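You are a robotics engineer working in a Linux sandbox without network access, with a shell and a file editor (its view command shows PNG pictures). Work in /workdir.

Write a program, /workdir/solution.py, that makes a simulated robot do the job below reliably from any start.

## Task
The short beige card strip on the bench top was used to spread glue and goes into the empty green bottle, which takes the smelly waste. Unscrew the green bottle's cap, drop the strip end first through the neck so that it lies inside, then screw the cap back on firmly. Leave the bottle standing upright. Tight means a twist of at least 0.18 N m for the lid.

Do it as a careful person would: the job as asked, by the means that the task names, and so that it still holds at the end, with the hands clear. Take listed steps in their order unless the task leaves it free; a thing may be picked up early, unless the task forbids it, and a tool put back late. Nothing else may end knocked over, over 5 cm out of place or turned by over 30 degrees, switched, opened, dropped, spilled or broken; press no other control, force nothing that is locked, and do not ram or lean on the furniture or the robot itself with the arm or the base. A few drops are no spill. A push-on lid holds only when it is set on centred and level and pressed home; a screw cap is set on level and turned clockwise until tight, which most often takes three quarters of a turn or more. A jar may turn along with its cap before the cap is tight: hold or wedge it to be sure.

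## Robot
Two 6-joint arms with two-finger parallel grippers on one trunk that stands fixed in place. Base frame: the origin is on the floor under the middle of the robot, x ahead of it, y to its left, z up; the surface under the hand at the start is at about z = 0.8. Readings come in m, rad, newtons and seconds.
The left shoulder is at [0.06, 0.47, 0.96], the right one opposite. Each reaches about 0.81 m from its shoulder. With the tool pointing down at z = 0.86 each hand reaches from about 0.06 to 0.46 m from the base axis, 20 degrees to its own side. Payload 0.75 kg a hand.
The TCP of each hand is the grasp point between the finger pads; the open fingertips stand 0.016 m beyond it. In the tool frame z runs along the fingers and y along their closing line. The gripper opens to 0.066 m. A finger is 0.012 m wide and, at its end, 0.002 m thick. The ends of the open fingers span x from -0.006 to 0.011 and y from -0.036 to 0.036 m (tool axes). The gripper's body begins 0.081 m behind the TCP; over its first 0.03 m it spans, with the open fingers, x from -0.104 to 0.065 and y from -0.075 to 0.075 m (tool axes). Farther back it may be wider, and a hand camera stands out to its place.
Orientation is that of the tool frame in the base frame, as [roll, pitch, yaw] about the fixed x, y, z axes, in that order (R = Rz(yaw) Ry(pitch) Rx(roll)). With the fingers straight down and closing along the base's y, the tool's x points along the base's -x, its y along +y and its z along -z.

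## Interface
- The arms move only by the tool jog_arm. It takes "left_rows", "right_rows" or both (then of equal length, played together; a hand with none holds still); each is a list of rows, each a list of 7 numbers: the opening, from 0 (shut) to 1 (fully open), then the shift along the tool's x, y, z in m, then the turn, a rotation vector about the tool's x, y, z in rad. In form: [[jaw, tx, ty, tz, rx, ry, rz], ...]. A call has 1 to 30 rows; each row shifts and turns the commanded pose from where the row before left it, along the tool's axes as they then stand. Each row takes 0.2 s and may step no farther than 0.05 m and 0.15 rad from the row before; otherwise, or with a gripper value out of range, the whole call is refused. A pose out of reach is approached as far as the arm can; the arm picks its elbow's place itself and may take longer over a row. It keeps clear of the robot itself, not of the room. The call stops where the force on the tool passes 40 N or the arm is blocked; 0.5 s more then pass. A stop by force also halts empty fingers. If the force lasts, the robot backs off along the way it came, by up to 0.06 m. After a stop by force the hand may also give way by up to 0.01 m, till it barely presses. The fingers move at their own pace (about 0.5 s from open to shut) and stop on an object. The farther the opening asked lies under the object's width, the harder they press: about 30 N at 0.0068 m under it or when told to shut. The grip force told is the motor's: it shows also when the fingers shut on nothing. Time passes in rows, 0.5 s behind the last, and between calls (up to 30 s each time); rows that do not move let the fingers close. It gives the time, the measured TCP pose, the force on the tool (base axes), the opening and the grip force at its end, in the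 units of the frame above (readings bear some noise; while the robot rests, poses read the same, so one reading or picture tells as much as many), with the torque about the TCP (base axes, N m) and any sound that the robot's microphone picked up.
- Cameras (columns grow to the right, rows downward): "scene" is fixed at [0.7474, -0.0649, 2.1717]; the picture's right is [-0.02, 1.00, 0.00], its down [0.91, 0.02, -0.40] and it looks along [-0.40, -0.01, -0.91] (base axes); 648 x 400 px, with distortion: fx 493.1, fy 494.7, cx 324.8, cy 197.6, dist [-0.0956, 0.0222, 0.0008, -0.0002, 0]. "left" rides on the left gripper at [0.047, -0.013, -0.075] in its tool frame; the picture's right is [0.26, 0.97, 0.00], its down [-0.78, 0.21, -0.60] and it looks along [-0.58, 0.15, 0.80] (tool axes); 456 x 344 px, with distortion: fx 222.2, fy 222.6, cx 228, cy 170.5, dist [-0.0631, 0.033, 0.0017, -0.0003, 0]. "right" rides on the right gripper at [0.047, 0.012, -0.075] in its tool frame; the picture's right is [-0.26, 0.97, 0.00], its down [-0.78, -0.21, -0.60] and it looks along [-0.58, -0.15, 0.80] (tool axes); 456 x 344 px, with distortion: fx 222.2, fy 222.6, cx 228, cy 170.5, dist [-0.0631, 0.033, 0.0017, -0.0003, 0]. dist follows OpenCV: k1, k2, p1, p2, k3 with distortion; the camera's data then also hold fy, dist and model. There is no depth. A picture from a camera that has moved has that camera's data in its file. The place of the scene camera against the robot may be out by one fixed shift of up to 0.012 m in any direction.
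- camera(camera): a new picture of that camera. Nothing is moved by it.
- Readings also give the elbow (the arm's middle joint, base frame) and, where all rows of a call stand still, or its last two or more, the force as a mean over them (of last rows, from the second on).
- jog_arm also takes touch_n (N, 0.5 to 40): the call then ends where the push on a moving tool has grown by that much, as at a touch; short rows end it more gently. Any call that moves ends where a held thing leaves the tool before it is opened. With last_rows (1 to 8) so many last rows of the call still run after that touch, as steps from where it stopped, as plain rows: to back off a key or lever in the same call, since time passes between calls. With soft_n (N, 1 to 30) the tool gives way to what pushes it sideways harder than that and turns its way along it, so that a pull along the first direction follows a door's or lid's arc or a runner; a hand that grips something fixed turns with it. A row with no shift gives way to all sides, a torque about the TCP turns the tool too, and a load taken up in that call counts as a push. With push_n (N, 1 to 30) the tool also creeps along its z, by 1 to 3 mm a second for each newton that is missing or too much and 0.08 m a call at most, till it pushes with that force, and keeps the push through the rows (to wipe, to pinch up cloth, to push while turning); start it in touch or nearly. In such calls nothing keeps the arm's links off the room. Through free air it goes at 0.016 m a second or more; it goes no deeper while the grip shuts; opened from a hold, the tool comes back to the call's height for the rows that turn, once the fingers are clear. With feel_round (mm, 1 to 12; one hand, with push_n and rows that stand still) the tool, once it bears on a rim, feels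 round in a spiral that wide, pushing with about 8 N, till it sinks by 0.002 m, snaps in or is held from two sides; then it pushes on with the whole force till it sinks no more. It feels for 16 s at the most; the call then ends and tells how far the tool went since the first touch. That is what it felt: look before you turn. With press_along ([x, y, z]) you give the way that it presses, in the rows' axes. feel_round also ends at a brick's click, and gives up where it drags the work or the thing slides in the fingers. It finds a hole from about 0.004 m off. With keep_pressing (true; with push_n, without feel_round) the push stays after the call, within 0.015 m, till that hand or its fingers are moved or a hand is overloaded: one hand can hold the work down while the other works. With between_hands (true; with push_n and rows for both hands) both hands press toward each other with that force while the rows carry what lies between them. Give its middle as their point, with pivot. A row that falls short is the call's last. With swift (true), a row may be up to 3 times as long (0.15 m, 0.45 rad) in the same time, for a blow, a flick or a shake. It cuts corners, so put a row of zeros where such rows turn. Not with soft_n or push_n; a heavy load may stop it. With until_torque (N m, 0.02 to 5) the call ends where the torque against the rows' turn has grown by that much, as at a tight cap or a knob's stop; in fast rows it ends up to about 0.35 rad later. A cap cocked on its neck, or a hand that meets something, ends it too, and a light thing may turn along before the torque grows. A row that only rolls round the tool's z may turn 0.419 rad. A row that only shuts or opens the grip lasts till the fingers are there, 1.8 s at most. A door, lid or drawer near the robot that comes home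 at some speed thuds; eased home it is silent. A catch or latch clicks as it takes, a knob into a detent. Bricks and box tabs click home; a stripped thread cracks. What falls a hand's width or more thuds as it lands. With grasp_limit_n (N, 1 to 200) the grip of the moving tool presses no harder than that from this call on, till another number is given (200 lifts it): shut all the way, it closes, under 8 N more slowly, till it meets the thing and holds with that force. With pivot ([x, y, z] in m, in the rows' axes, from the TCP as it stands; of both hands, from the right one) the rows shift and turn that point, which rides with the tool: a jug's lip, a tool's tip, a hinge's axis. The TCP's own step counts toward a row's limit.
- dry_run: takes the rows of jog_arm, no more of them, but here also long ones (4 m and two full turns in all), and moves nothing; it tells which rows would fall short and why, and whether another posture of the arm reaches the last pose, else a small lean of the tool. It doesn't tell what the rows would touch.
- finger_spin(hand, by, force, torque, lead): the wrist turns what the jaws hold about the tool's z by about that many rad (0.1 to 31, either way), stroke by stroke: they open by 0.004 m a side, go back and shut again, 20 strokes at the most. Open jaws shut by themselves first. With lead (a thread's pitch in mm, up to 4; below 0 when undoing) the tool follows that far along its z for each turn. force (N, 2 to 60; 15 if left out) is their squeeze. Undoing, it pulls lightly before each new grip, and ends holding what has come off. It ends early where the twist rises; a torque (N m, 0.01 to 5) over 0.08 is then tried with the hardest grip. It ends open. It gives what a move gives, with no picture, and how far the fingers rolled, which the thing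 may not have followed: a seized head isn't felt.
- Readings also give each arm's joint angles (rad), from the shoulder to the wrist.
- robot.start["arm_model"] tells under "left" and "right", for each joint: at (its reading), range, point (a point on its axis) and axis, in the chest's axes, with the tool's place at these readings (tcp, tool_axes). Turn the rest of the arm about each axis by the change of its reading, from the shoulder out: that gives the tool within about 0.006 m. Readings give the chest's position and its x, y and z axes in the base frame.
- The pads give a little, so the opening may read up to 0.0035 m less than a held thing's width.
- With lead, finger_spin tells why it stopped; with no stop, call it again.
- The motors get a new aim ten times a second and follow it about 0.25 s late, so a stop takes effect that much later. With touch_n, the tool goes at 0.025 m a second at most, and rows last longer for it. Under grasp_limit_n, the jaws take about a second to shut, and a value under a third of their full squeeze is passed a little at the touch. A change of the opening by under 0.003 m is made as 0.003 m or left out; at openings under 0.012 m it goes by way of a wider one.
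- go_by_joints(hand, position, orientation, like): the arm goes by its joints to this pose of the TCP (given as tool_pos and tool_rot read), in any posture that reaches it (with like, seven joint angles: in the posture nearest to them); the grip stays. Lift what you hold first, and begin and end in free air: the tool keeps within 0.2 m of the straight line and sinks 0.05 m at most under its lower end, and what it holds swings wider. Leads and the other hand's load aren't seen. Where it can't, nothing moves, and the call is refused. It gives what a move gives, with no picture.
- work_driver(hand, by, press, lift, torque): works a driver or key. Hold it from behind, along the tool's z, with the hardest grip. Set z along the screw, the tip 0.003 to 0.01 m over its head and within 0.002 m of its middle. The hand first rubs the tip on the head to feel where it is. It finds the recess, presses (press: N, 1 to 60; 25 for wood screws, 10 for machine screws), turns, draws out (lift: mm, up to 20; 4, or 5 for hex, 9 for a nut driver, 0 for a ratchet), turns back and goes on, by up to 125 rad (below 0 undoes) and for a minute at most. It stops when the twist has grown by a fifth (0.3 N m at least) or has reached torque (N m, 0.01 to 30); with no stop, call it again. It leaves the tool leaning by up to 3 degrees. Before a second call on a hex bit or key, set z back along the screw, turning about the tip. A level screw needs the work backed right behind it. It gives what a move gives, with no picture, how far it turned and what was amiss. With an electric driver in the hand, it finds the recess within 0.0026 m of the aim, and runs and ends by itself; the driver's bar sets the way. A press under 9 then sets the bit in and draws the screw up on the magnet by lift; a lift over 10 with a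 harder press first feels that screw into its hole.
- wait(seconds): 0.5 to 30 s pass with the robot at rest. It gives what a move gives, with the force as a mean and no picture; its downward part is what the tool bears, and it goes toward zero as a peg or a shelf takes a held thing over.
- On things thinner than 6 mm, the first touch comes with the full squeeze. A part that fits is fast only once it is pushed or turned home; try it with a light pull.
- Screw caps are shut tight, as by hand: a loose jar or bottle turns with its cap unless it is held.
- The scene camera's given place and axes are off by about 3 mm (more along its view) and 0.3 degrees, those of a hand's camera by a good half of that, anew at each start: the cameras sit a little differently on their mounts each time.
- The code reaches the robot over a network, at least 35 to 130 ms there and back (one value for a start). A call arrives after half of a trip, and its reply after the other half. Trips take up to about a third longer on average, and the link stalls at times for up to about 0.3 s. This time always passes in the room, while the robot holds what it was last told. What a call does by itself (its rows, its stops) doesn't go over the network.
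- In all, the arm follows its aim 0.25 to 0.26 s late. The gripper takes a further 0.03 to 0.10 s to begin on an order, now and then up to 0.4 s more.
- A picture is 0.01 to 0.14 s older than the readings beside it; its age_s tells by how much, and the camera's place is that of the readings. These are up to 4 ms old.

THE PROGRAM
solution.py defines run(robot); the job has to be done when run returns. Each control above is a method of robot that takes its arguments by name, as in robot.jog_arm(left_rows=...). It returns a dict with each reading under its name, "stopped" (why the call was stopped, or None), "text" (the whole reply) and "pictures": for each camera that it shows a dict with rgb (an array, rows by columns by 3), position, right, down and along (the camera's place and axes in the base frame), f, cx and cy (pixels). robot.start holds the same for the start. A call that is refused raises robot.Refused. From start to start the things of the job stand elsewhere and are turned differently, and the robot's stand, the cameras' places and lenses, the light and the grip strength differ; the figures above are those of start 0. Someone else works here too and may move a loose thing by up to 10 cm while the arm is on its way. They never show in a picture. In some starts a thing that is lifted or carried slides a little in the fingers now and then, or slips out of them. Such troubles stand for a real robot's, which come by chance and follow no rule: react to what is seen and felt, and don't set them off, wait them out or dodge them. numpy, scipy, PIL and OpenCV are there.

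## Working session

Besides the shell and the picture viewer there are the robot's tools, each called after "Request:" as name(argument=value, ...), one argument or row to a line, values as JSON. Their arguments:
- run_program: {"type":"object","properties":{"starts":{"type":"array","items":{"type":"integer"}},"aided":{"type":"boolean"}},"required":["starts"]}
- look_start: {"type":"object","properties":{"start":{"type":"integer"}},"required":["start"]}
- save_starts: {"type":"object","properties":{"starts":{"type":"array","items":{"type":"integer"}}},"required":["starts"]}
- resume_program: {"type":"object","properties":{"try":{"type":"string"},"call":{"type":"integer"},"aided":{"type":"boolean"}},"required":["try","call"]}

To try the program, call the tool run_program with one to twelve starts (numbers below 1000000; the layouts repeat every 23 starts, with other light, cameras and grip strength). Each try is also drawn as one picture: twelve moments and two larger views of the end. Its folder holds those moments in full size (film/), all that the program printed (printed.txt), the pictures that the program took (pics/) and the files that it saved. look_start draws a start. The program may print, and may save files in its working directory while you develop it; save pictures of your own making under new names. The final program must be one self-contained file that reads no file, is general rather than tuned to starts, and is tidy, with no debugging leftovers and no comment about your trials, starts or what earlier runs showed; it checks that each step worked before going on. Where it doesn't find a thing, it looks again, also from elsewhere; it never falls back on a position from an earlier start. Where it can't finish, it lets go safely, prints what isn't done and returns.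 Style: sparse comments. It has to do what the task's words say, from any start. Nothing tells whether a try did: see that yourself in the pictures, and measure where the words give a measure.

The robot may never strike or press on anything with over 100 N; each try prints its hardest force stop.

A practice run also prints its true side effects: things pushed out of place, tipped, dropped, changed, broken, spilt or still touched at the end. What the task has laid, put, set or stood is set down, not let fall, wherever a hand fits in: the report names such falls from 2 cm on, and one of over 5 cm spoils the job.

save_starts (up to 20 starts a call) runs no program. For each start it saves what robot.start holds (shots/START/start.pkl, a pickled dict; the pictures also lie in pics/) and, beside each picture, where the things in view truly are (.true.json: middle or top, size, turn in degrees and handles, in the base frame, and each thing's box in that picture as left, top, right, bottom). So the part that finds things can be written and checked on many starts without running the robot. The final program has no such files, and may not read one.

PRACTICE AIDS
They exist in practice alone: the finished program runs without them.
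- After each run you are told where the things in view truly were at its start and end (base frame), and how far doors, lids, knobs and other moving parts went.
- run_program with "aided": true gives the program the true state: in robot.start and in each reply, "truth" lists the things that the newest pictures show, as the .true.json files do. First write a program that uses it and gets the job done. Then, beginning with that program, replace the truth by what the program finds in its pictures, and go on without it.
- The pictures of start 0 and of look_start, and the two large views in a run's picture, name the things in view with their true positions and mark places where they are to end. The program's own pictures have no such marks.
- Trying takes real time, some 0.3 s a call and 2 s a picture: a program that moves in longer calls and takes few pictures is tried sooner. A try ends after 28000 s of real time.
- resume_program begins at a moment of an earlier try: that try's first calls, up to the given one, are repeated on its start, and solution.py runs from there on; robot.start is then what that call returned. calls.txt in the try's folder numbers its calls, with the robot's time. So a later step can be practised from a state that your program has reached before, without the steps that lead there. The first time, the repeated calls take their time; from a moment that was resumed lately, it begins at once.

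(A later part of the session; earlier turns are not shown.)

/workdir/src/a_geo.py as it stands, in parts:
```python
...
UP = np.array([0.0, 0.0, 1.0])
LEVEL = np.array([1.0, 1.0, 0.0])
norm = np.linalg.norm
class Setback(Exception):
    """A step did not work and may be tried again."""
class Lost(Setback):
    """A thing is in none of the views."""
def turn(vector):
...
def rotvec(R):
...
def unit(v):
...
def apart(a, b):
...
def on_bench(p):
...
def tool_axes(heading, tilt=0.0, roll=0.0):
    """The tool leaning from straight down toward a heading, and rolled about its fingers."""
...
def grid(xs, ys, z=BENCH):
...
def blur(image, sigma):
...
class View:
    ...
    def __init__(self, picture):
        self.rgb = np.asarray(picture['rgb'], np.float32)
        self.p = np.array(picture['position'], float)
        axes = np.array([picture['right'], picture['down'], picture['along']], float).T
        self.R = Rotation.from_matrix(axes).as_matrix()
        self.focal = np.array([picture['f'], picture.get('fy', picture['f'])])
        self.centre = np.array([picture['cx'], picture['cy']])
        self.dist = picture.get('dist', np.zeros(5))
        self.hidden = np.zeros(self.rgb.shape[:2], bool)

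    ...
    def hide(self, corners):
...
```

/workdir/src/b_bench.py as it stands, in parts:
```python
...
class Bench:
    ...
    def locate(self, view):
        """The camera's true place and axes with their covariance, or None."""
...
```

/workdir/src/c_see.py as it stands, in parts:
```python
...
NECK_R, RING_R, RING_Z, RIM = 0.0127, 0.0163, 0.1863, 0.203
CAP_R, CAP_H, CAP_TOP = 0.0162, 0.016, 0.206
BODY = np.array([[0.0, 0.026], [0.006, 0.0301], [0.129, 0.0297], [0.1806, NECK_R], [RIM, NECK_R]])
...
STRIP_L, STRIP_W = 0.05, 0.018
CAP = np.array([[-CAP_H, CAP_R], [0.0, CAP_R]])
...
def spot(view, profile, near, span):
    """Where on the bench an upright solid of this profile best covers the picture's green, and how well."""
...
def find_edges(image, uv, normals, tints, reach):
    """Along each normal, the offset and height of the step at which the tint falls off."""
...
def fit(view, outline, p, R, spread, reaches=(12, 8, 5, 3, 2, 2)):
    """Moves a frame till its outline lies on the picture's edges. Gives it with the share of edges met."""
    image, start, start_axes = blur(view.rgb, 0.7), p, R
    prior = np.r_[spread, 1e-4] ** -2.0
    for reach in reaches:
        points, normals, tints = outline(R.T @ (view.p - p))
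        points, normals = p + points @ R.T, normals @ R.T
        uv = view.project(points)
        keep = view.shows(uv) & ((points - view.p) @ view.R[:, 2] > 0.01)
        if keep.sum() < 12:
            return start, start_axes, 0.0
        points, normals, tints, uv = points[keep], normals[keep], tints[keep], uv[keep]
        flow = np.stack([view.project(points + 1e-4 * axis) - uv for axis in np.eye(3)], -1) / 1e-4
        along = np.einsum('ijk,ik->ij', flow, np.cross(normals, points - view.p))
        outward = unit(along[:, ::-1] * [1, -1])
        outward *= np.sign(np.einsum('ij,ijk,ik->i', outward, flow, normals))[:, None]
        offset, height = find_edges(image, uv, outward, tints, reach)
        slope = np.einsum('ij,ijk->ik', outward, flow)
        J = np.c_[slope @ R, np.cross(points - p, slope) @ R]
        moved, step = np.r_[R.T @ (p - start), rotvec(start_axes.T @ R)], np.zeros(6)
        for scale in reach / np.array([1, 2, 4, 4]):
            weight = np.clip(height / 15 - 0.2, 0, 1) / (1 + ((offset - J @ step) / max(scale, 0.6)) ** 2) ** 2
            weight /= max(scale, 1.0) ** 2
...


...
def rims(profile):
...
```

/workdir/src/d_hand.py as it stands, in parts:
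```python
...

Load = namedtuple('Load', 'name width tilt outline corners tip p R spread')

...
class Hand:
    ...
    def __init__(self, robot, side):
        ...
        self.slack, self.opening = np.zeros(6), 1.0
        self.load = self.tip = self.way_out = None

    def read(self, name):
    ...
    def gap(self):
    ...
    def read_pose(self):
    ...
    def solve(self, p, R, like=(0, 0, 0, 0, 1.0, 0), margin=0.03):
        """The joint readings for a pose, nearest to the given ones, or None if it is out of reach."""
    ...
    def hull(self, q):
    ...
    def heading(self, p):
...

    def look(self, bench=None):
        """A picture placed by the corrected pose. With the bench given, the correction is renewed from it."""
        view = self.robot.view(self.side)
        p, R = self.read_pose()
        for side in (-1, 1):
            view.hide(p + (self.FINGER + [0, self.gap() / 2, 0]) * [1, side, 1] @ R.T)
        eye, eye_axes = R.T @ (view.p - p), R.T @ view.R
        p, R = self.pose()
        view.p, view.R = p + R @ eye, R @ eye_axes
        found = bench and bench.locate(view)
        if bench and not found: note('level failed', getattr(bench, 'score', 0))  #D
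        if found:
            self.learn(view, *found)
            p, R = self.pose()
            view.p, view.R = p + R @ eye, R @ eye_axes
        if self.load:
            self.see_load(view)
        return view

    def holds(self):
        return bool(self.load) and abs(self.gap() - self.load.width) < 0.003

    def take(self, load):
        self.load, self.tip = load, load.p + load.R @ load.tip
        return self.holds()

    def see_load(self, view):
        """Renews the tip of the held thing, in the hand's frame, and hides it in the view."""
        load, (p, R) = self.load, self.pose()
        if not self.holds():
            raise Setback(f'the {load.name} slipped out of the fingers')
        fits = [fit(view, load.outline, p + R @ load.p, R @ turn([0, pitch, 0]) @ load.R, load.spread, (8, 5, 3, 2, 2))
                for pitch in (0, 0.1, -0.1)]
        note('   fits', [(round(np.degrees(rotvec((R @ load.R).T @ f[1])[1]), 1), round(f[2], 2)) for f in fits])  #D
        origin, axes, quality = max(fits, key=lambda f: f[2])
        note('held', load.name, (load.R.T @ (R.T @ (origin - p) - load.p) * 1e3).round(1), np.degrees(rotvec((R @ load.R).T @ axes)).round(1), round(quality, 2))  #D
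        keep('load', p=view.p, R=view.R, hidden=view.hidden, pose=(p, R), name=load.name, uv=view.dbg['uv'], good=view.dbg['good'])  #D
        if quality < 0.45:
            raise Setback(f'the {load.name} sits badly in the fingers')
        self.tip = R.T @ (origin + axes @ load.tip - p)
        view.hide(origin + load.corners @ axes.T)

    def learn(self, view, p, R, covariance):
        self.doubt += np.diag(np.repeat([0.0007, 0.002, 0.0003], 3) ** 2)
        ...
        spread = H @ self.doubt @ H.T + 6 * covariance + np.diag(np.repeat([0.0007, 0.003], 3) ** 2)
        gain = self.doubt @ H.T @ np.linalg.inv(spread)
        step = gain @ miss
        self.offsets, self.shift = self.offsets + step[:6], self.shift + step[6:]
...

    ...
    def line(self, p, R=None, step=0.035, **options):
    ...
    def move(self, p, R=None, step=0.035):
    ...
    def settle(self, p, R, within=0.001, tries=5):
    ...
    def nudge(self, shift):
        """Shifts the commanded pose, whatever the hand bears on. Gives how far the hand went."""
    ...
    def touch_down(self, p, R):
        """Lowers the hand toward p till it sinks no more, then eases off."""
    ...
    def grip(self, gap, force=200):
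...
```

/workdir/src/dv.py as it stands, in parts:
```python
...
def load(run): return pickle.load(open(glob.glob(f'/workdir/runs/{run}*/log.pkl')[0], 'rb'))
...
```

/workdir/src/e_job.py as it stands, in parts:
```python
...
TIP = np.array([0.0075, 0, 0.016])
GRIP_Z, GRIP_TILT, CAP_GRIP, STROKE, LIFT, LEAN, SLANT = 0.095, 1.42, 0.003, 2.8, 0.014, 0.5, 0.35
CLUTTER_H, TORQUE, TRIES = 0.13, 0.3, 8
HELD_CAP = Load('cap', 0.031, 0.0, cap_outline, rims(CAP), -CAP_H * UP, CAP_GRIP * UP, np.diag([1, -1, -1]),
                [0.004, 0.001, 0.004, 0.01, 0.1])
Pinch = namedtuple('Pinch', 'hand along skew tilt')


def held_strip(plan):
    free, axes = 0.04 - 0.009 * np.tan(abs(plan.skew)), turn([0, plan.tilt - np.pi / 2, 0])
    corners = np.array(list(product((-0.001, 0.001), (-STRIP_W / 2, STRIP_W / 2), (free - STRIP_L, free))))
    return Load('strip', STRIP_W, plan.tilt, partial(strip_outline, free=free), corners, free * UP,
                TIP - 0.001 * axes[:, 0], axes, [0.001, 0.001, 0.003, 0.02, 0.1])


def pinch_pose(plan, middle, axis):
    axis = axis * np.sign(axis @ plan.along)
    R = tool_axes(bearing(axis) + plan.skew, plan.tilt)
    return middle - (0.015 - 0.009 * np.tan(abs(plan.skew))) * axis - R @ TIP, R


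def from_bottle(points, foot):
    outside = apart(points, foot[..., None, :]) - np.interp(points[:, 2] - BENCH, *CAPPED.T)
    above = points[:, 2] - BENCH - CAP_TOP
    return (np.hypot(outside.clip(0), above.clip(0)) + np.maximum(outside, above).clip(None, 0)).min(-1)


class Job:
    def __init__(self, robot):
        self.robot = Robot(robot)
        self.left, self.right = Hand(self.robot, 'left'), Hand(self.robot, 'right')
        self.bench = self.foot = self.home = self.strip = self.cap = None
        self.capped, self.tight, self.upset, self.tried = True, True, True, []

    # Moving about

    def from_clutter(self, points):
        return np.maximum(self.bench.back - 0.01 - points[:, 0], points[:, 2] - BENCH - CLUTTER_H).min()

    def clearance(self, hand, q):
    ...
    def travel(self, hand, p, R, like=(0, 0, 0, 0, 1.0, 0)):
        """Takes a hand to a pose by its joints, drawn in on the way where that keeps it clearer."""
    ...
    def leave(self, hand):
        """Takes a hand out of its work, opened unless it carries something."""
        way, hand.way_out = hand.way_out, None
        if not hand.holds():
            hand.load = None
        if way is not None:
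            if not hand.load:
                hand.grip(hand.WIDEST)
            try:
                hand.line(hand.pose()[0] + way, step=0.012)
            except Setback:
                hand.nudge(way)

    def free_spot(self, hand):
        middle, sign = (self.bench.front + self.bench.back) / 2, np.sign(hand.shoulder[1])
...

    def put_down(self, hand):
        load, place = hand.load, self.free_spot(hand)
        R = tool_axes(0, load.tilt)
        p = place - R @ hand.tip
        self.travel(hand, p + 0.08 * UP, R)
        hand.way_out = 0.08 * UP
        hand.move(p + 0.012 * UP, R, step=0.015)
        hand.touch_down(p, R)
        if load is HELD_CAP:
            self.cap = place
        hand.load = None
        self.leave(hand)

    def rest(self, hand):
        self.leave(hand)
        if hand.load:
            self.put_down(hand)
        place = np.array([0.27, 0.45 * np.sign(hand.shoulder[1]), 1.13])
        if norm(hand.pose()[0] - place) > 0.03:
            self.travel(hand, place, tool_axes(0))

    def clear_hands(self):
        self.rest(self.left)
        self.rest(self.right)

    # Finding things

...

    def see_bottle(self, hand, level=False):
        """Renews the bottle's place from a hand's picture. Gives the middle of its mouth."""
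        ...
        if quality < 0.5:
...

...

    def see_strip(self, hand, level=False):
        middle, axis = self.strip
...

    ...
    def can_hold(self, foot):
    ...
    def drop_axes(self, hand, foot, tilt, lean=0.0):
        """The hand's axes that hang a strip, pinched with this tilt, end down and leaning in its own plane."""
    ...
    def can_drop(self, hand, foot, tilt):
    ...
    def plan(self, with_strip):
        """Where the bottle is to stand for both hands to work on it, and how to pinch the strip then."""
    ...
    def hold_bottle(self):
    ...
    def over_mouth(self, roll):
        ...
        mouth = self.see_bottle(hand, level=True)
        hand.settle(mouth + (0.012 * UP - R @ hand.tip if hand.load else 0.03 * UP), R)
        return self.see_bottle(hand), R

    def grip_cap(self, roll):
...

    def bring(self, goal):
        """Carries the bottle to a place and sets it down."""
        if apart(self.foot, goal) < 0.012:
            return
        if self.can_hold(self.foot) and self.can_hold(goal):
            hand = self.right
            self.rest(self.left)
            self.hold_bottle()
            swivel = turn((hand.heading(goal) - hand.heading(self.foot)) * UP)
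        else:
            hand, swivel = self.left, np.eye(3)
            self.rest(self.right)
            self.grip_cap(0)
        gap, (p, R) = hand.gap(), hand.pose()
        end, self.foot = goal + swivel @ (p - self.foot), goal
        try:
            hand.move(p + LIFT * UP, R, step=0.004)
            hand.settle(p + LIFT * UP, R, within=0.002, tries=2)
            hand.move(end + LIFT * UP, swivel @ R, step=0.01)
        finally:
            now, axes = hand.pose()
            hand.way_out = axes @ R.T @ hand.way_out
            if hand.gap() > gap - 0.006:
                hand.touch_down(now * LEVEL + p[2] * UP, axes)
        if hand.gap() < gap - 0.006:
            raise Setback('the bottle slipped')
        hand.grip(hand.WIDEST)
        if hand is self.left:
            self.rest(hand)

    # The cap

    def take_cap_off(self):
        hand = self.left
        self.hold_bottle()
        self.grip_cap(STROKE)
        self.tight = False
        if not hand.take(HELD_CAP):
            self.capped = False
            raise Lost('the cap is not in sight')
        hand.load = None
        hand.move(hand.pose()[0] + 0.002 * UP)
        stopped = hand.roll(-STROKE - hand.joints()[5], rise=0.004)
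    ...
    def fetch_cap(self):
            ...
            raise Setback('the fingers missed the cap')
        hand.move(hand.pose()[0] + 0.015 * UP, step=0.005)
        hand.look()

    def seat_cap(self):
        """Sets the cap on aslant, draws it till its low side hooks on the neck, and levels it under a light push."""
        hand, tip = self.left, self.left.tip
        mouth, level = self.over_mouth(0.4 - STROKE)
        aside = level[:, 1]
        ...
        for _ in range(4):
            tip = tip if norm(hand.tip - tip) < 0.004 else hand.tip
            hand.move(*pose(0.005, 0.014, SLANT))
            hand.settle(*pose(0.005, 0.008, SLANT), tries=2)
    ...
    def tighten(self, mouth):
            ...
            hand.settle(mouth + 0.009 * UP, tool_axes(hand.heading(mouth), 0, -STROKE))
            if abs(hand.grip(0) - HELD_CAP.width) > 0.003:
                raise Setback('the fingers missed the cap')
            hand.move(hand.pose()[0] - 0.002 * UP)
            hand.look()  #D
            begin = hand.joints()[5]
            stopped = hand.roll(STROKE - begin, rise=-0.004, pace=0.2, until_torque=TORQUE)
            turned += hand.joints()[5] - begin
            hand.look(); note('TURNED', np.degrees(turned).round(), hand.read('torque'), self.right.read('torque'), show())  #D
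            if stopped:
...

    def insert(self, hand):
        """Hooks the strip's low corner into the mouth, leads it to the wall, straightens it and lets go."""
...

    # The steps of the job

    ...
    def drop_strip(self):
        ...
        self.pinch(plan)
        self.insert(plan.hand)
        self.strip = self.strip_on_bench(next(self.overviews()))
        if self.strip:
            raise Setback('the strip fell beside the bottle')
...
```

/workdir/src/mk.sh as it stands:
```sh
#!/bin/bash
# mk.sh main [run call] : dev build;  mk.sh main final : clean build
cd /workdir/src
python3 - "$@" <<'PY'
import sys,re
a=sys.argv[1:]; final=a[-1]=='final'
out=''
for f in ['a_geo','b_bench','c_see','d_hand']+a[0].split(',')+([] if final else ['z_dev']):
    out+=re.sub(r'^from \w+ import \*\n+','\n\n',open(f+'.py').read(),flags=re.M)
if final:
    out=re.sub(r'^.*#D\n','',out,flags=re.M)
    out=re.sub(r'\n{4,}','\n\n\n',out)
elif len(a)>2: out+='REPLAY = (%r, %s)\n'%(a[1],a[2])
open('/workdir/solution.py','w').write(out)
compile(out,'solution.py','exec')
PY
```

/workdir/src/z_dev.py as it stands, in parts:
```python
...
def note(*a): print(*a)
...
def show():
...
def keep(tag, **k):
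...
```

View /tmp/m.png

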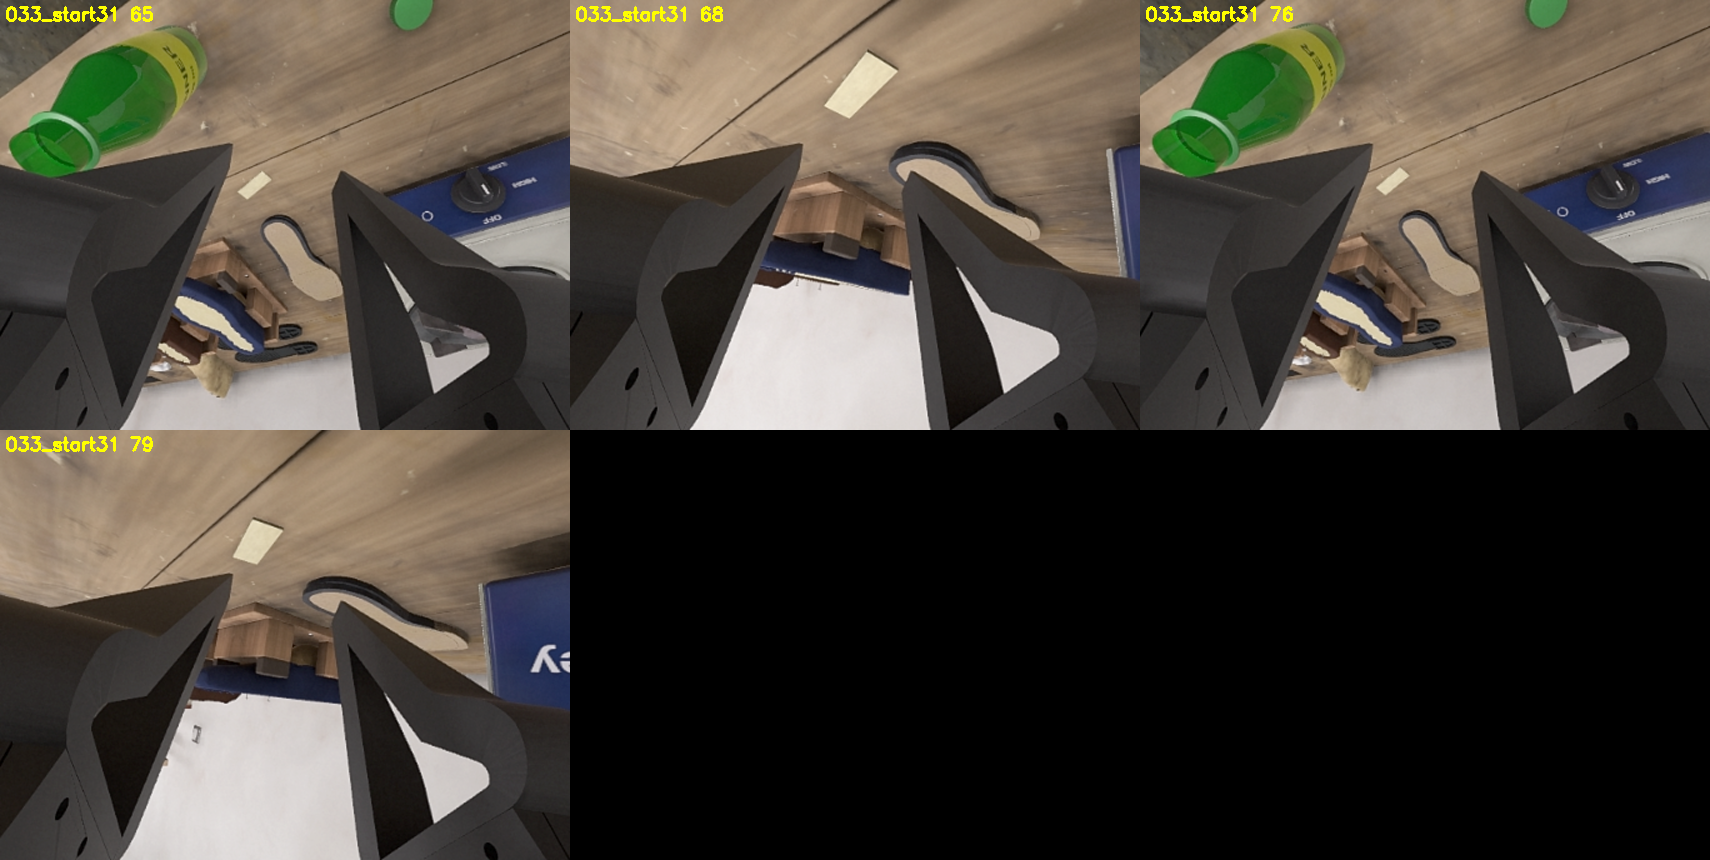

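```bash
cd /workdir/src && cp d_hand.py /tmp/d_hand_033.py && cp e_job.py /tmp/e_job_033.py && python3 - <<'E'
import re
def sub(f, a, b, n=1):
    s=open(f).read(); assert s.count(a)==n, (f, a, s.count(a)); open(f,'w').write(s.replace(a,b))
def between(f, a, b, new):
    s=open(f).read(); i=s.index(a); j=s.index(b,i); open(f,'w').write(s[:i]+new+s[j:])

sub('a_geo.py', "        self.rgb = np.asarray(picture['rgb'], np.float32)\n", "        self.rgb = np.asarray(picture['rgb'], np.float32)\n        self.soft = blur(self.rgb, 0.7)\n")
sub('c_see.py', "    image, start, start_axes = blur(view.rgb, 0.7), p, R\n    prior = np.r_[spread, 1e-4] ** -2.0\n", "    start, start_axes, prior = p, R, np.r_[spread, 1e-4] ** -2.0\n")
sub('c_see.py', "find_edges(image, uv, outward, tints, reach)\n        slope", "find_edges(view.soft, uv, outward, tints, reach)\n        slope")

sub('d_hand.py', "Load = namedtuple('Load', 'name width tilt outline corners tip p R spread')", """# A held thing. Its seats are frames in the hand's from which its outline is fitted; the first is the intended one.
Load = namedtuple('Load', 'name width tilt outline corners tip seats spread reaches')""")
sub('d_hand.py', "self.load = self.tip = self.way_out = None", "self.load = self.seat = self.eye = self.way_out = None")
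between('d_hand.py', "    def look(self, bench=None):", "    def learn(", '''    def look(self, bench=None):
        """A picture placed by the corrected pose. With the bench given, the correction is renewed from it."""
        view = self.robot.view(self.side)
        p, R = self.read_pose()
        for side in (-1, 1):
            view.hide(p + (self.FINGER + [0, self.gap() / 2, 0]) * [1, side, 1] @ R.T)
        self.eye, eye_axes = R.T @ (view.p - p), R.T @ view.R
        p, R = self.pose()
        view.p, view.R = p + R @ self.eye, R @ eye_axes
        found = bench and bench.locate(view)
        if bench and not found: note('level failed', getattr(bench, 'score', 0))  #D
        if found:
            self.learn(view, *found)
            p, R = self.pose()
            view.p, view.R = p + R @ self.eye, R @ eye_axes
        return view

    def holds(self):
        return bool(self.load) and abs(self.gap() / self.load.width - 1) < 0.13

    def take(self, load):
        self.load, self.seat = load, load.seats[0]
        return self.holds()

    def check_load(self):
        if self.load and not self.holds():
            raise Setback(f'the {self.load.name} slipped out of the fingers')

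    def tip(self):
        return self.seat[0] + self.seat[1] @ self.load.tip

    def load_tilt(self):
        """The tilt of the hand at which the held thing lies as it did on the bench."""
        return self.load.tilt + rotvec(self.seat[1] @ self.load.seats[0][1].T)[1]

    def look_past_load(self, bench=None):
        self.check_load()
        view, (p, R) = self.look(bench), self.pose()
        if self.load:
            view.hide(p + (self.seat[0] + self.load.corners @ self.seat[1].T) @ R.T)
        return view

    def see_load(self, enough):
        """Renews the seat of the held thing if this share of its outline is met. Tells whether it was."""
        self.check_load()
        view, load, (p, R) = self.look(), self.load, self.pose()
        fits = [fit(view, load.outline, p + R @ origin, R @ axes, load.spread, load.reaches)
                for origin, axes in [self.seat, *load.seats]]
        origin, axes, quality = max(fits, key=lambda f: f[2])
        o, A = load.seats[0]; note('held', load.name, (A.T @ (R.T @ (origin - p) - o) * 1e3).round(1), np.degrees(rotvec((R @ A).T @ axes)).round(1), round(quality, 2), round(fits[0][2], 2), sum(f[2] > quality - 0.05 for f in fits))  #D
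        keep('load', p=view.p, R=view.R, hidden=view.hidden, pose=(p, R), name=load.name, origin=origin, axes=axes, seats=load.seats, tilt=load.tilt, tip=load.tip)  #D
        if quality > enough:
            self.seat = R.T @ (origin - p), R.T @ axes
        return quality > enough

''')
sub('d_hand.py', """        gain = self.doubt @ H.T @ np.linalg.inv(spread)
""", """        if miss @ np.linalg.solve(spread, miss) > 45:
            note(self.side, 'level REJECT', (miss[:3] * 1e3).round(1), np.degrees(miss[3:]).round(1), miss @ np.linalg.solve(spread, miss))  #D
            self.doubt *= 2
            return
        gain = self.doubt @ H.T @ np.linalg.inv(spread)
""")

between('e_job.py', "HELD_CAP = Load", "def pinch_pose", '''Pinch = namedtuple('Pinch', 'hand along skew tilt')


def seats(origin, axes, pivot, shifts, pitches):
    """A frame after each slide along its own axes and each turn about the line between the fingers."""
    turns = [turn([0, pitch, 0]) for pitch in pitches]
    return [(pivot + T @ (origin + axes @ shift - pivot), T @ axes) for shift in product(*shifts) for T in turns]


def held_cap():
    top = CAP_GRIP * UP
    return Load('cap', CAP_GAP, 0.0, cap_outline, rims(CAP), -CAP_H * UP,
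                seats(top, np.diag([1, -1, -1]), top, ([0], [0], [0]), (0, 0.1, -0.1)),
                [0.004, 0.001, 0.004, 0.01, 0.1], (8, 5, 3, 2, 2))


def held_strip(plan):
    free, axes = 0.04 - 0.009 * np.tan(abs(plan.skew)), turn([0, plan.tilt - np.pi / 2, 0])
    corners = np.array(list(product((-0.001, 0.001), (-STRIP_W / 2, STRIP_W / 2), (free - STRIP_L, free))))
    pinch, shifts = TIP - 0.001 * axes[:, 0], ([0], (0, -0.002, 0.002), (0, -0.004, 0.004, -0.008, 0.008))
    return Load('strip', STRIP_W - 0.0005, plan.tilt, partial(strip_outline, free=free), corners, free * UP,
                seats(pinch, axes, pinch, shifts, (0, -0.15, 0.15, 0.3, 0.45)),
                [0.002, 0.002, 0.004, 0.02, 0.1], (7, 4, 3, 2, 2))


def held_bottle(hand, foot, capped):
    (p, R), shifts = hand.pose(), ((0, -0.012, -0.024, 0.012), [0], (0, -0.012))
    axes = R.T @ turn(hand.heading(foot) * UP)
    return Load('bottle', hand.gap(), 0.0, partial(bottle_outline, capped=capped), rims(BODY), 0 * UP,
                seats(R.T @ (foot - p), axes, 0 * UP, shifts, (0, -0.15, 0.15, -0.3, 0.3)),
                [0.02, 0.004, 0.01, 0.03, 0.2], (24, 14, 8, 4, 2, 2))


''')
sub('e_job.py', "CLUTTER_H, TORQUE, TRIES = 0.13, 0.3, 8", "CAP_GAP, CLUTTER_H, TORQUE, TRIES = 0.031, 0.13, 0.3, 8")
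sub('e_job.py', "2.8, 0.014, 0.5, 0.35", "2.8, 0.012, 0.5, 0.35")

between('e_job.py', "    def free_spot(self, hand):", "    def rest(self, hand):", '''    def put_down(self, hand):
        """Lays the held thing on a free spot that the hand reaches."""
        middle, side = (self.bench.front + self.bench.back) / 2, np.sign(hand.shoulder[1])
        others = [p for p in (self.foot, self.cap, self.strip and self.strip[0]) if p is not None]
        options = []
        for place in grid([middle - 0.02, middle + 0.02], side * np.arange(0.1, 0.49, 0.02)).reshape(-1, 3):
            R = tool_axes(hand.heading(place), np.clip(hand.load_tilt(), 0, 0.9))
            p = place - R @ hand.tip()
            low, high = (hand.solve(p + height * UP, R) for height in (-0.01, 0.09))
            if low is not None and high is not None and min(abs(low[4]), abs(high[4])) > 0.2:
                room = min(0.2, 4 * from_bottle(hand.hull(low), self.foot), *(apart(place, v) for v in others))
                options.append((room - 0.05 * norm(place[:2] - [middle - 0.02, 0.34 * side]), place, p, R))
        if not options:
            raise Setback(f'there is no place for the {hand.load.name}')
        _, place, p, R = max(options, key=lambda option: option[0])
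        self.travel(hand, p + 0.08 * UP, R)
        hand.way_out = 0.08 * UP
        hand.move(p + 0.012 * UP, R, step=0.015)
        hand.touch_down(p, R)
        hand.check_load()
        if hand.load.name == 'cap':
            self.cap = place
        hand.load = None
        self.leave(hand)

''')
sub('e_job.py', """        way, hand.way_out = hand.way_out, None
        if not hand.holds():
            hand.load = None
        if way is not None:
            if not hand.load:
                hand.grip(hand.WIDEST)
            try:
                hand.line(hand.pose()[0] + way, step=0.012)
            except Setback:
                hand.nudge(way)
""", """        way, hand.way_out = hand.way_out, None
        if way is not None:
            if not hand.holds():
                hand.grip(hand.WIDEST)
            try:
                hand.line(hand.pose()[0] + way, step=0.012)
            except Setback:
                hand.nudge(way)
        if not hand.holds():
            hand.load = None
""")
between('e_job.py', "    def see_bottle(self, hand, level=False):", "    def see_strip(", '''    def see_bottle(self, hand, level=False, height_doubt=0.002):
        """Renews the bottle's place from a hand's picture. Gives the middle of its mouth."""
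        view = hand.look_past_load(self.bench if level else None)
        outline, spread = partial(bottle_outline, capped=self.capped), [0.02, 0.02, height_doubt, 0.01, 0.01]
        near, cover = spot(view, BODY, self.foot, 0.13)
        fits = [fit(view, outline, start, np.eye(3), spread) for start in (near, self.foot)]
        foot, axes, quality = max(fits, key=lambda f: f[2])
        note('bottle', near.round(4), round(cover, 2), foot.round(4), (foot + RIM * axes[:, 2]).round(4), np.degrees(rotvec(axes)).round(1), np.round([f[2] for f in fits], 2), hasattr(view, 'dbg') and len(view.dbg['uv']))  #D
        keep('bottle', p=view.p, R=view.R, hidden=view.hidden, foot=foot, axes=axes, capped=self.capped, side=hand.side, before=self.foot, pose=hand.pose())  #D
        if quality < 0.5:
            raise Setback('the bottle is not where it was')
        moved = apart(foot, self.foot)
        self.foot = on_bench(foot + GRIP_Z * axes[:, 2])
        if moved > 0.035:
            raise Setback('the bottle has moved')
        return foot + RIM * axes[:, 2]

    def strip_inside(self):
        """Looks down through the neck."""
        hand = self.left
        self.rest(self.right)
        R = self.drop_axes(hand, self.foot, 0.8)
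        self.travel(hand, self.foot + 0.27 * UP - 0.03 * R[:, 2], R)
        hand.way_out = 0.04 * UP
        mouth = self.see_bottle(hand, level=True)
        hand.settle(mouth + 0.115 * UP - R @ hand.eye, R, within=0.002)
        mouth = self.see_bottle(hand)
        return True

''')
sub('e_job.py', "hand.settle(mouth + (0.012 * UP - R @ hand.tip if hand.load else 0.03 * UP), R)", "hand.settle(mouth + (0.012 * UP - R @ hand.tip() if hand.load else 0.03 * UP), R)")
between('e_job.py', "    def bring(self, goal):", "    # The cap", '''    def bring(self, goal):
        """Carries the bottle to a place and sets it down."""
        if apart(self.foot, goal) < 0.012:
            return
        if self.can_hold(self.foot) and self.can_hold(goal):
            hand = self.right
            self.rest(self.left)
            self.hold_bottle()
        else:
            hand = self.left
            self.rest(self.right)
            self.grip_cap(0)
        hand.take(held_bottle(hand, self.foot, self.capped))
        hand.see_load(0.5)
        standing, (p, R) = hand.seat, hand.pose()
        swivel = turn((hand.heading(goal) - hand.heading(self.foot)) * UP)
        hand.way_out = swivel @ hand.way_out
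        try:
            hand.move(p + LIFT * UP, R, step=0.004)
            hand.settle(p + LIFT * UP, R, within=0.002, tries=2)
            hand.move(goal + swivel @ (p - self.foot) + LIFT * UP, swivel @ R, step=0.01)
        finally:
            self.stand(hand, (R @ standing[1])[:, 2], (p + R @ standing[0])[2])
        if norm(hand.seat[0] - standing[0]) > 0.008:
            raise Setback('the bottle slid in the fingers')
        if hand is self.left:
            self.rest(hand)

    def stand(self, hand, upright, floor):
        """Sets the held bottle down, turned upright about the wrist however it has slid, and opens the fingers."""
        def righting():
            return np.cross(hand.pose()[1] @ hand.seat[1][:, 2], upright)

        try:
            hand.see_load(0.5)
            for _ in range(4):
                (p, before), (foot, _) = hand.pose(), hand.seat
                R = turn(righting()) @ before
                p = (p + hand.TOOL * (R - before)[:, 2]) * LEVEL + (floor - R[2] @ foot) * UP
                if norm(righting()) > 0.03:
                    hand.settle(p + 0.008 * UP, R, within=0.002, tries=2)
                hand.touch_down(p, R)
                self.foot = on_bench(p + R @ foot)
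                seen = hand.see_load(0.5)
                note('STAND', seen, np.degrees(righting()).round(1), show())  #D
                if not seen or norm(righting()) < 0.07:
                    break
        finally:
            hand.load = None
            hand.grip(hand.WIDEST)

''')
sub('e_job.py', "        if not hand.take(HELD_CAP):\n            self.capped = False\n            raise Lost('the cap is not in sight')\n        hand.load = None\n", "        if abs(hand.gap() - CAP_GAP) > 0.003:\n            self.capped = False\n            raise Lost('the cap is not in sight')\n")
sub('e_job.py', "hand.take(HELD_CAP)", "hand.take(held_cap())", 2)
sub('e_job.py', "HELD_CAP.width", "CAP_GAP")
sub('e_job.py', "        hand.move(hand.pose()[0] + 0.015 * UP, step=0.005)\n        hand.look()\n", "        hand.move(hand.pose()[0] + 0.015 * UP, step=0.005)\n        if not hand.see_load(0.45):\n            raise Setback('the cap sits badly in the fingers')\n")
sub('e_job.py', "hand, tip = self.left, self.left.tip\n", "hand, tip = self.left, self.left.tip()\n")
sub('e_job.py', "            tip = tip if norm(hand.tip - tip) < 0.004 else hand.tip\n", "            if not hand.see_load(0.45):\n                raise Setback('the cap sits badly in the fingers')\n            tip = tip if norm(hand.tip() - tip) < 0.004 else hand.tip()\n")
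sub('e_job.py', "            hand.look()  #D\n", "")
sub('e_job.py', "hand.look(); note('TURNED'", "note('TURNED'")
between('e_job.py', "    def insert(self, hand):", "    # The steps of the job", '''    def see_held_strip(self, hand):
        """Measures the strip's seat with its free end against the green of the bottle's shoulder."""
        for lean in (LEAN, LEAN / 3):
            R = self.drop_axes(hand, self.foot, hand.load.tilt, lean)
            sight = R @ (hand.tip() - hand.eye)
            hand.move(self.foot + 0.13 * UP + sight * (RIM - 0.11) / sight[2] - R @ hand.tip(), R)
            if hand.see_load(0.8) and self.can_drop(hand, self.foot, hand.load_tilt()):
                return
        raise Setback('the strip sits badly in the fingers')

    def insert(self, hand):
        """Hooks the strip's low corner into the mouth, leads it to the wall, straightens it and lets go."""
        side, tilt, tip = np.sign(hand.shoulder[1]), hand.load.tilt, hand.tip()
        ahead = unit(self.drop_axes(hand, self.foot, tilt)[:, 2] * LEVEL)
        across = side * np.cross(ahead, UP)

        def pose(aside, height, lean=LEAN, back=0.0):
            R = self.drop_axes(hand, self.foot, tilt, lean)
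            corner = tip + [0, side * STRIP_W / 2, 0]
            return mouth + aside * across + height * UP - back * ahead - R @ corner, R

        mouth = self.foot + RIM * UP
        self.travel(hand, *pose(0.004, 0.03, back=0.11))
        hand.way_out = 0.06 * UP - 0.02 * ahead
        mouth = self.see_bottle(hand, level=True)
        self.see_held_strip(hand)
        tilt, tip = hand.load_tilt(), hand.tip()
        hand.settle(*pose(0.004, 0.015, back=0.07), within=0.002)
        mouth = self.see_bottle(hand, height_doubt=0.01)
        hand.move(*pose(0.004, 0.018))
        again = self.see_bottle(hand, height_doubt=0.01)
        note('MOUTH', np.round(np.array([(again - mouth) @ across, (again - mouth)[2], (again - mouth) @ ahead]) * 1e3, 1))  #D
        if apart(again, mouth) > 0.008:
            raise Setback('the bottle has moved')
        mouth = (mouth + again) / 2
        hand.settle(*pose(0.004, 0.005))
        for ways in (((0.004, -0.004), (0.011, -0.005)), ((0.012, -0.007, LEAN / 2), (0.012, -0.012, 0), (0.009, -0.018, 0))):
            for way in ways:
                hand.move(*pose(*way), step=0.003)
                p, R = hand.pose(); c = p + R @ (tip + [0, side * STRIP_W / 2, 0]) - mouth; note('CORNER', way, np.round(np.array([c @ across, c[2], c @ ahead]) * 1e3, 1), show())  #D
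            hand.see_load(0.8)
            note('TIP moved', ((hand.tip() - tip) * 1e3).round(1))  #D
        hand.grip(0.04)
        hand.load = None
        self.leave(hand)

''')
sub('e_job.py', "        self.insert(plan.hand)\n", "        self.insert(plan.hand)\n        self.strip_inside()\n")
E
grep -n "HELD_CAP\|hand\.tip[^(]" e_job.py; ./mk.sh e_job; python3 -c "
import sys; sys.path.insert(0,'/workdir/src')
import dv, e_job"
```

```text
(no output)
```

Request:
run_program(
  starts=[6,25,28,44],
  aided=true,
)

```text
start 6: the program ran to its end; ended at 416 s after 203 calls; force stops 0; side effects: none; picture: runs/035_start6/film.png
truly, at the start (base frame, m): thinner bottle middle [0.302, 0.038, 0.901], turned 172.0 degrees; card strip middle [0.447, -0.084, 0.801], turned -80.0 degrees; lid middle [0.302, 0.038, 0.998], turned 172.0 degrees; lasting margin middle [0.521, -0.202, 0.901], its own corners [[0.59, -0.163, 0.887], [0.472, -0.178, 0.915], [0.472, -0.231, 0.916], [0.59, -0.23, 0.887]], 49% lying open; lasting margin middle [0.521, -0.348, 0.9], its own corners [[0.59, -0.32, 0.887], [0.472, -0.319, 0.914], [0.472, -0.372, 0.914], [0.59, -0.387, 0.887]], 44% lying open
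truly, at the end (base frame, m): thinner bottle middle [0.304, 0.043, 0.901], turned 172.0 degrees; lasting margin middle [0.521, -0.348, 0.9], its own corners [[0.59, -0.32, 0.887], [0.472, -0.319, 0.914], [0.472, -0.372, 0.914], [0.59, -0.387, 0.887]], 44% lying open; lasting margin middle [0.521, -0.202, 0.901], its own corners [[0.59, -0.163, 0.887], [0.472, -0.178, 0.915], [0.472, -0.231, 0.916], [0.59, -0.23, 0.887]], 49% lying open; lid middle [0.304, 0.043, 0.999], turned -177.0 degrees; shoe on its last middle [0.59, -0.349, 0.853], turned 180.0 degrees; pincer handle middle [0.58, -0.485, 0.809], turned to 10.0 degrees (shut 0.0, open 42.0)
truly, parts that move: bench stove knob turns from 0 (shut) to 150 (open) degrees: 0 at the start, 0 to 0 on the way, 0 at the end; pincer handle turns from 0 (shut) to 42 (open) degrees: 10 at the start, 10 to 10 on the way, 10 at the end
SOUND heard: thud
 Setback in drop_strip: the bottle is not where it was
 Setback in drop_strip: the card strip is not in sight
 TURNED 240.0 [-0.32 -0.13 -0.4 ] [-0.24  0.1   0.29] tle [0.245, 0.146, 0.902] -179 1 lid [0.246, 0.146, 0.999] -168 1
 Not done: the strip is not known to be in the bottle

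start 25: the program ran to its end; ended at 456 s after 235 calls; force stops 1, the hardest at 41 N; side effects: none; picture: runs/035_start25/film.png
truly, at the start (base frame, m): thinner bottle middle [0.389, 0.198, 0.901], turned -46.0 degrees; card strip middle [0.425, 0.103, 0.801], turned 63.0 degrees; lid middle [0.389, 0.198, 0.998], turned -46.0 degrees; lasting margin middle [0.571, -0.298, 0.9], its own corners [[0.64, -0.27, 0.887], [0.522, -0.269, 0.914], [0.522, -0.322, 0.914], [0.64, -0.337, 0.887]], 44% lying open; bench stove knob middle [0.55, 0.408, 0.858], turned to 0.0 degrees (shut 0.0, open 150.0)
truly, at the end (base frame, m): thinner bottle middle [0.393, 0.197, 0.901], turned -46.0 degrees; lid middle [0.393, 0.197, 0.999], turned -71.0 degrees; bench stove knob middle [0.55, 0.408, 0.858], turned to 0.0 degrees (shut 0.0, open 150.0); lasting margin middle [0.571, -0.298, 0.9], its own corners [[0.64, -0.27, 0.887], [0.522, -0.269, 0.914], [0.522, -0.322, 0.914], [0.64, -0.337, 0.887]], 44% lying open
truly, parts that move: bench stove knob turns from 0 (shut) to 150 (open) degrees: 0 at the start, 0 to 0 on the way, 0 at the end; pincer handle turns from 0 (shut) to 42 (open) degrees: 10 at the start, 10 to 10 on the way, 10 at the end
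SOUND heard: thud
 Setback in drop_strip: the bottle is not where it was
 Setback in drop_strip: the card strip is not in sight
 Setback in screw_on: stopped in row 3 (left hand): the force on the tool passed its limit at 41 N (the readings are from after the stop); the commanded pose is now the measured one
 TURNED 277.0 [-0.03 -0.05 -0.41] [-0.35  0.25  0.32] tle [0.302, 0.16, 0.902] -40 0 lid [0.302, 0.16, 0.999] -65 0
 Not done: the strip is not known to be in the bottle

start 28: the program ran to its end; ended at 166 s after 71 calls; force stops 0; side effects: thinner bottle tipped; thinner bottle was pushed out of place; picture: runs/035_start28/film.png
truly, at the start (base frame, m): thinner bottle middle [0.388, 0.281, 0.901], turned -70.0 degrees; card strip middle [0.359, 0.108, 0.801], turned 101.0 degrees; lid middle [0.388, 0.281, 0.998], turned -70.0 degrees; lasting margin middle [0.571, -0.348, 0.9], its own corners [[0.64, -0.32, 0.887], [0.522, -0.319, 0.914], [0.522, -0.372, 0.914], [0.64, -0.387, 0.887]], 44% lying open; bench stove knob middle [0.55, 0.358, 0.858], turned to 0.0 degrees (shut 0.0, open 150.0)
truly, at the end (base frame, m): thinner bottle middle [0.191, 0.13, 0.075], turned 164.0 degrees; card strip middle [0.359, 0.108, 0.801], turned 101.0 degrees; lasting margin middle [0.571, -0.348, 0.9], its own corners [[0.64, -0.32, 0.887], [0.522, -0.319, 0.914], [0.522, -0.372, 0.914], [0.64, -0.387, 0.887]], 44% lying open; bench stove knob middle [0.55, 0.358, 0.858], turned to 0.0 degrees (shut 0.0, open 150.0); lasting margin middle [0.571, -0.202, 0.901], its own corners [[0.64, -0.163, 0.887], [0.522, -0.178, 0.915], [0.522, -0.231, 0.916], [0.64, -0.23, 0.887]], 49% lying open
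truly, parts that move: bench stove knob turns from 0 (shut) to 150 (open) degrees: 0 at the start, 0 to 0 on the way, 0 at the end; pincer handle turns from 0 (shut) to 42 (open) degrees: 10 at the start, 10 to 10 on the way, 10 at the end
SOUND heard: thud
 Setback in unscrew: the bottle slid in the fingers
 Setback in unscrew: no upright green bottle is in sight
 Setback in put_back: no upright green bottle is in sight
 Not done: the strip is not known to be in the bottle; the bottle is not known to stand in its place

start 44: the program ran to its end; ended at 681 s after 400 calls; force stops 0; side effects: none; picture: runs/035_start44/film.png
truly, at the start (base frame, m): thinner bottle middle [0.453, 0.206, 0.901], turned 93.0 degrees; card strip middle [0.459, 0.11, 0.801], turned 124.0 degrees; lid middle [0.453, 0.206, 0.998], turned 93.0 degrees; lasting margin middle [0.571, -0.298, 0.9], its own corners [[0.64, -0.27, 0.887], [0.522, -0.269, 0.914], [0.522, -0.322, 0.914], [0.64, -0.337, 0.887]], 44% lying open; bench stove knob middle [0.55, 0.408, 0.858], turned to 0.0 degrees (shut 0.0, open 150.0)
truly, at the end (base frame, m): thinner bottle middle [0.454, 0.204, 0.901], turned 79.0 degrees; lid middle [0.454, 0.204, 0.999], turned 88.0 degrees; bench stove knob middle [0.55, 0.408, 0.858], turned to 0.0 degrees (shut 0.0, open 150.0); lasting margin middle [0.571, -0.298, 0.9], its own corners [[0.64, -0.27, 0.887], [0.522, -0.269, 0.914], [0.522, -0.322, 0.914], [0.64, -0.337, 0.887]], 44% lying open
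truly, parts that move: bench stove knob turns from 0 (shut) to 150 (open) degrees: 0 at the start, 0 to 0 on the way, 0 at the end; pincer handle turns from 0 (shut) to 42 (open) degrees: 10 at the start, 10 to 10 on the way, 10 at the end
SOUND heard: thud
 Setback in drop_strip: the bottle is not where it was
 Setback in drop_strip: the card strip is not in sight
 TURNED 240.0 [-0.14 -0.07 -0.39] [0.16 0.03 0.21] tle [0.284, 0.089, 0.902] 61 1 lid [0.284, 0.09, 0.999] 70 1
 Setback in put_back: the bottle slid in the fingers
 Setback in put_back: the bottle is not in its place
 Setback in put_back: the bottle slid in the fingers
 Not done: the strip is not known to be in the bottle
```

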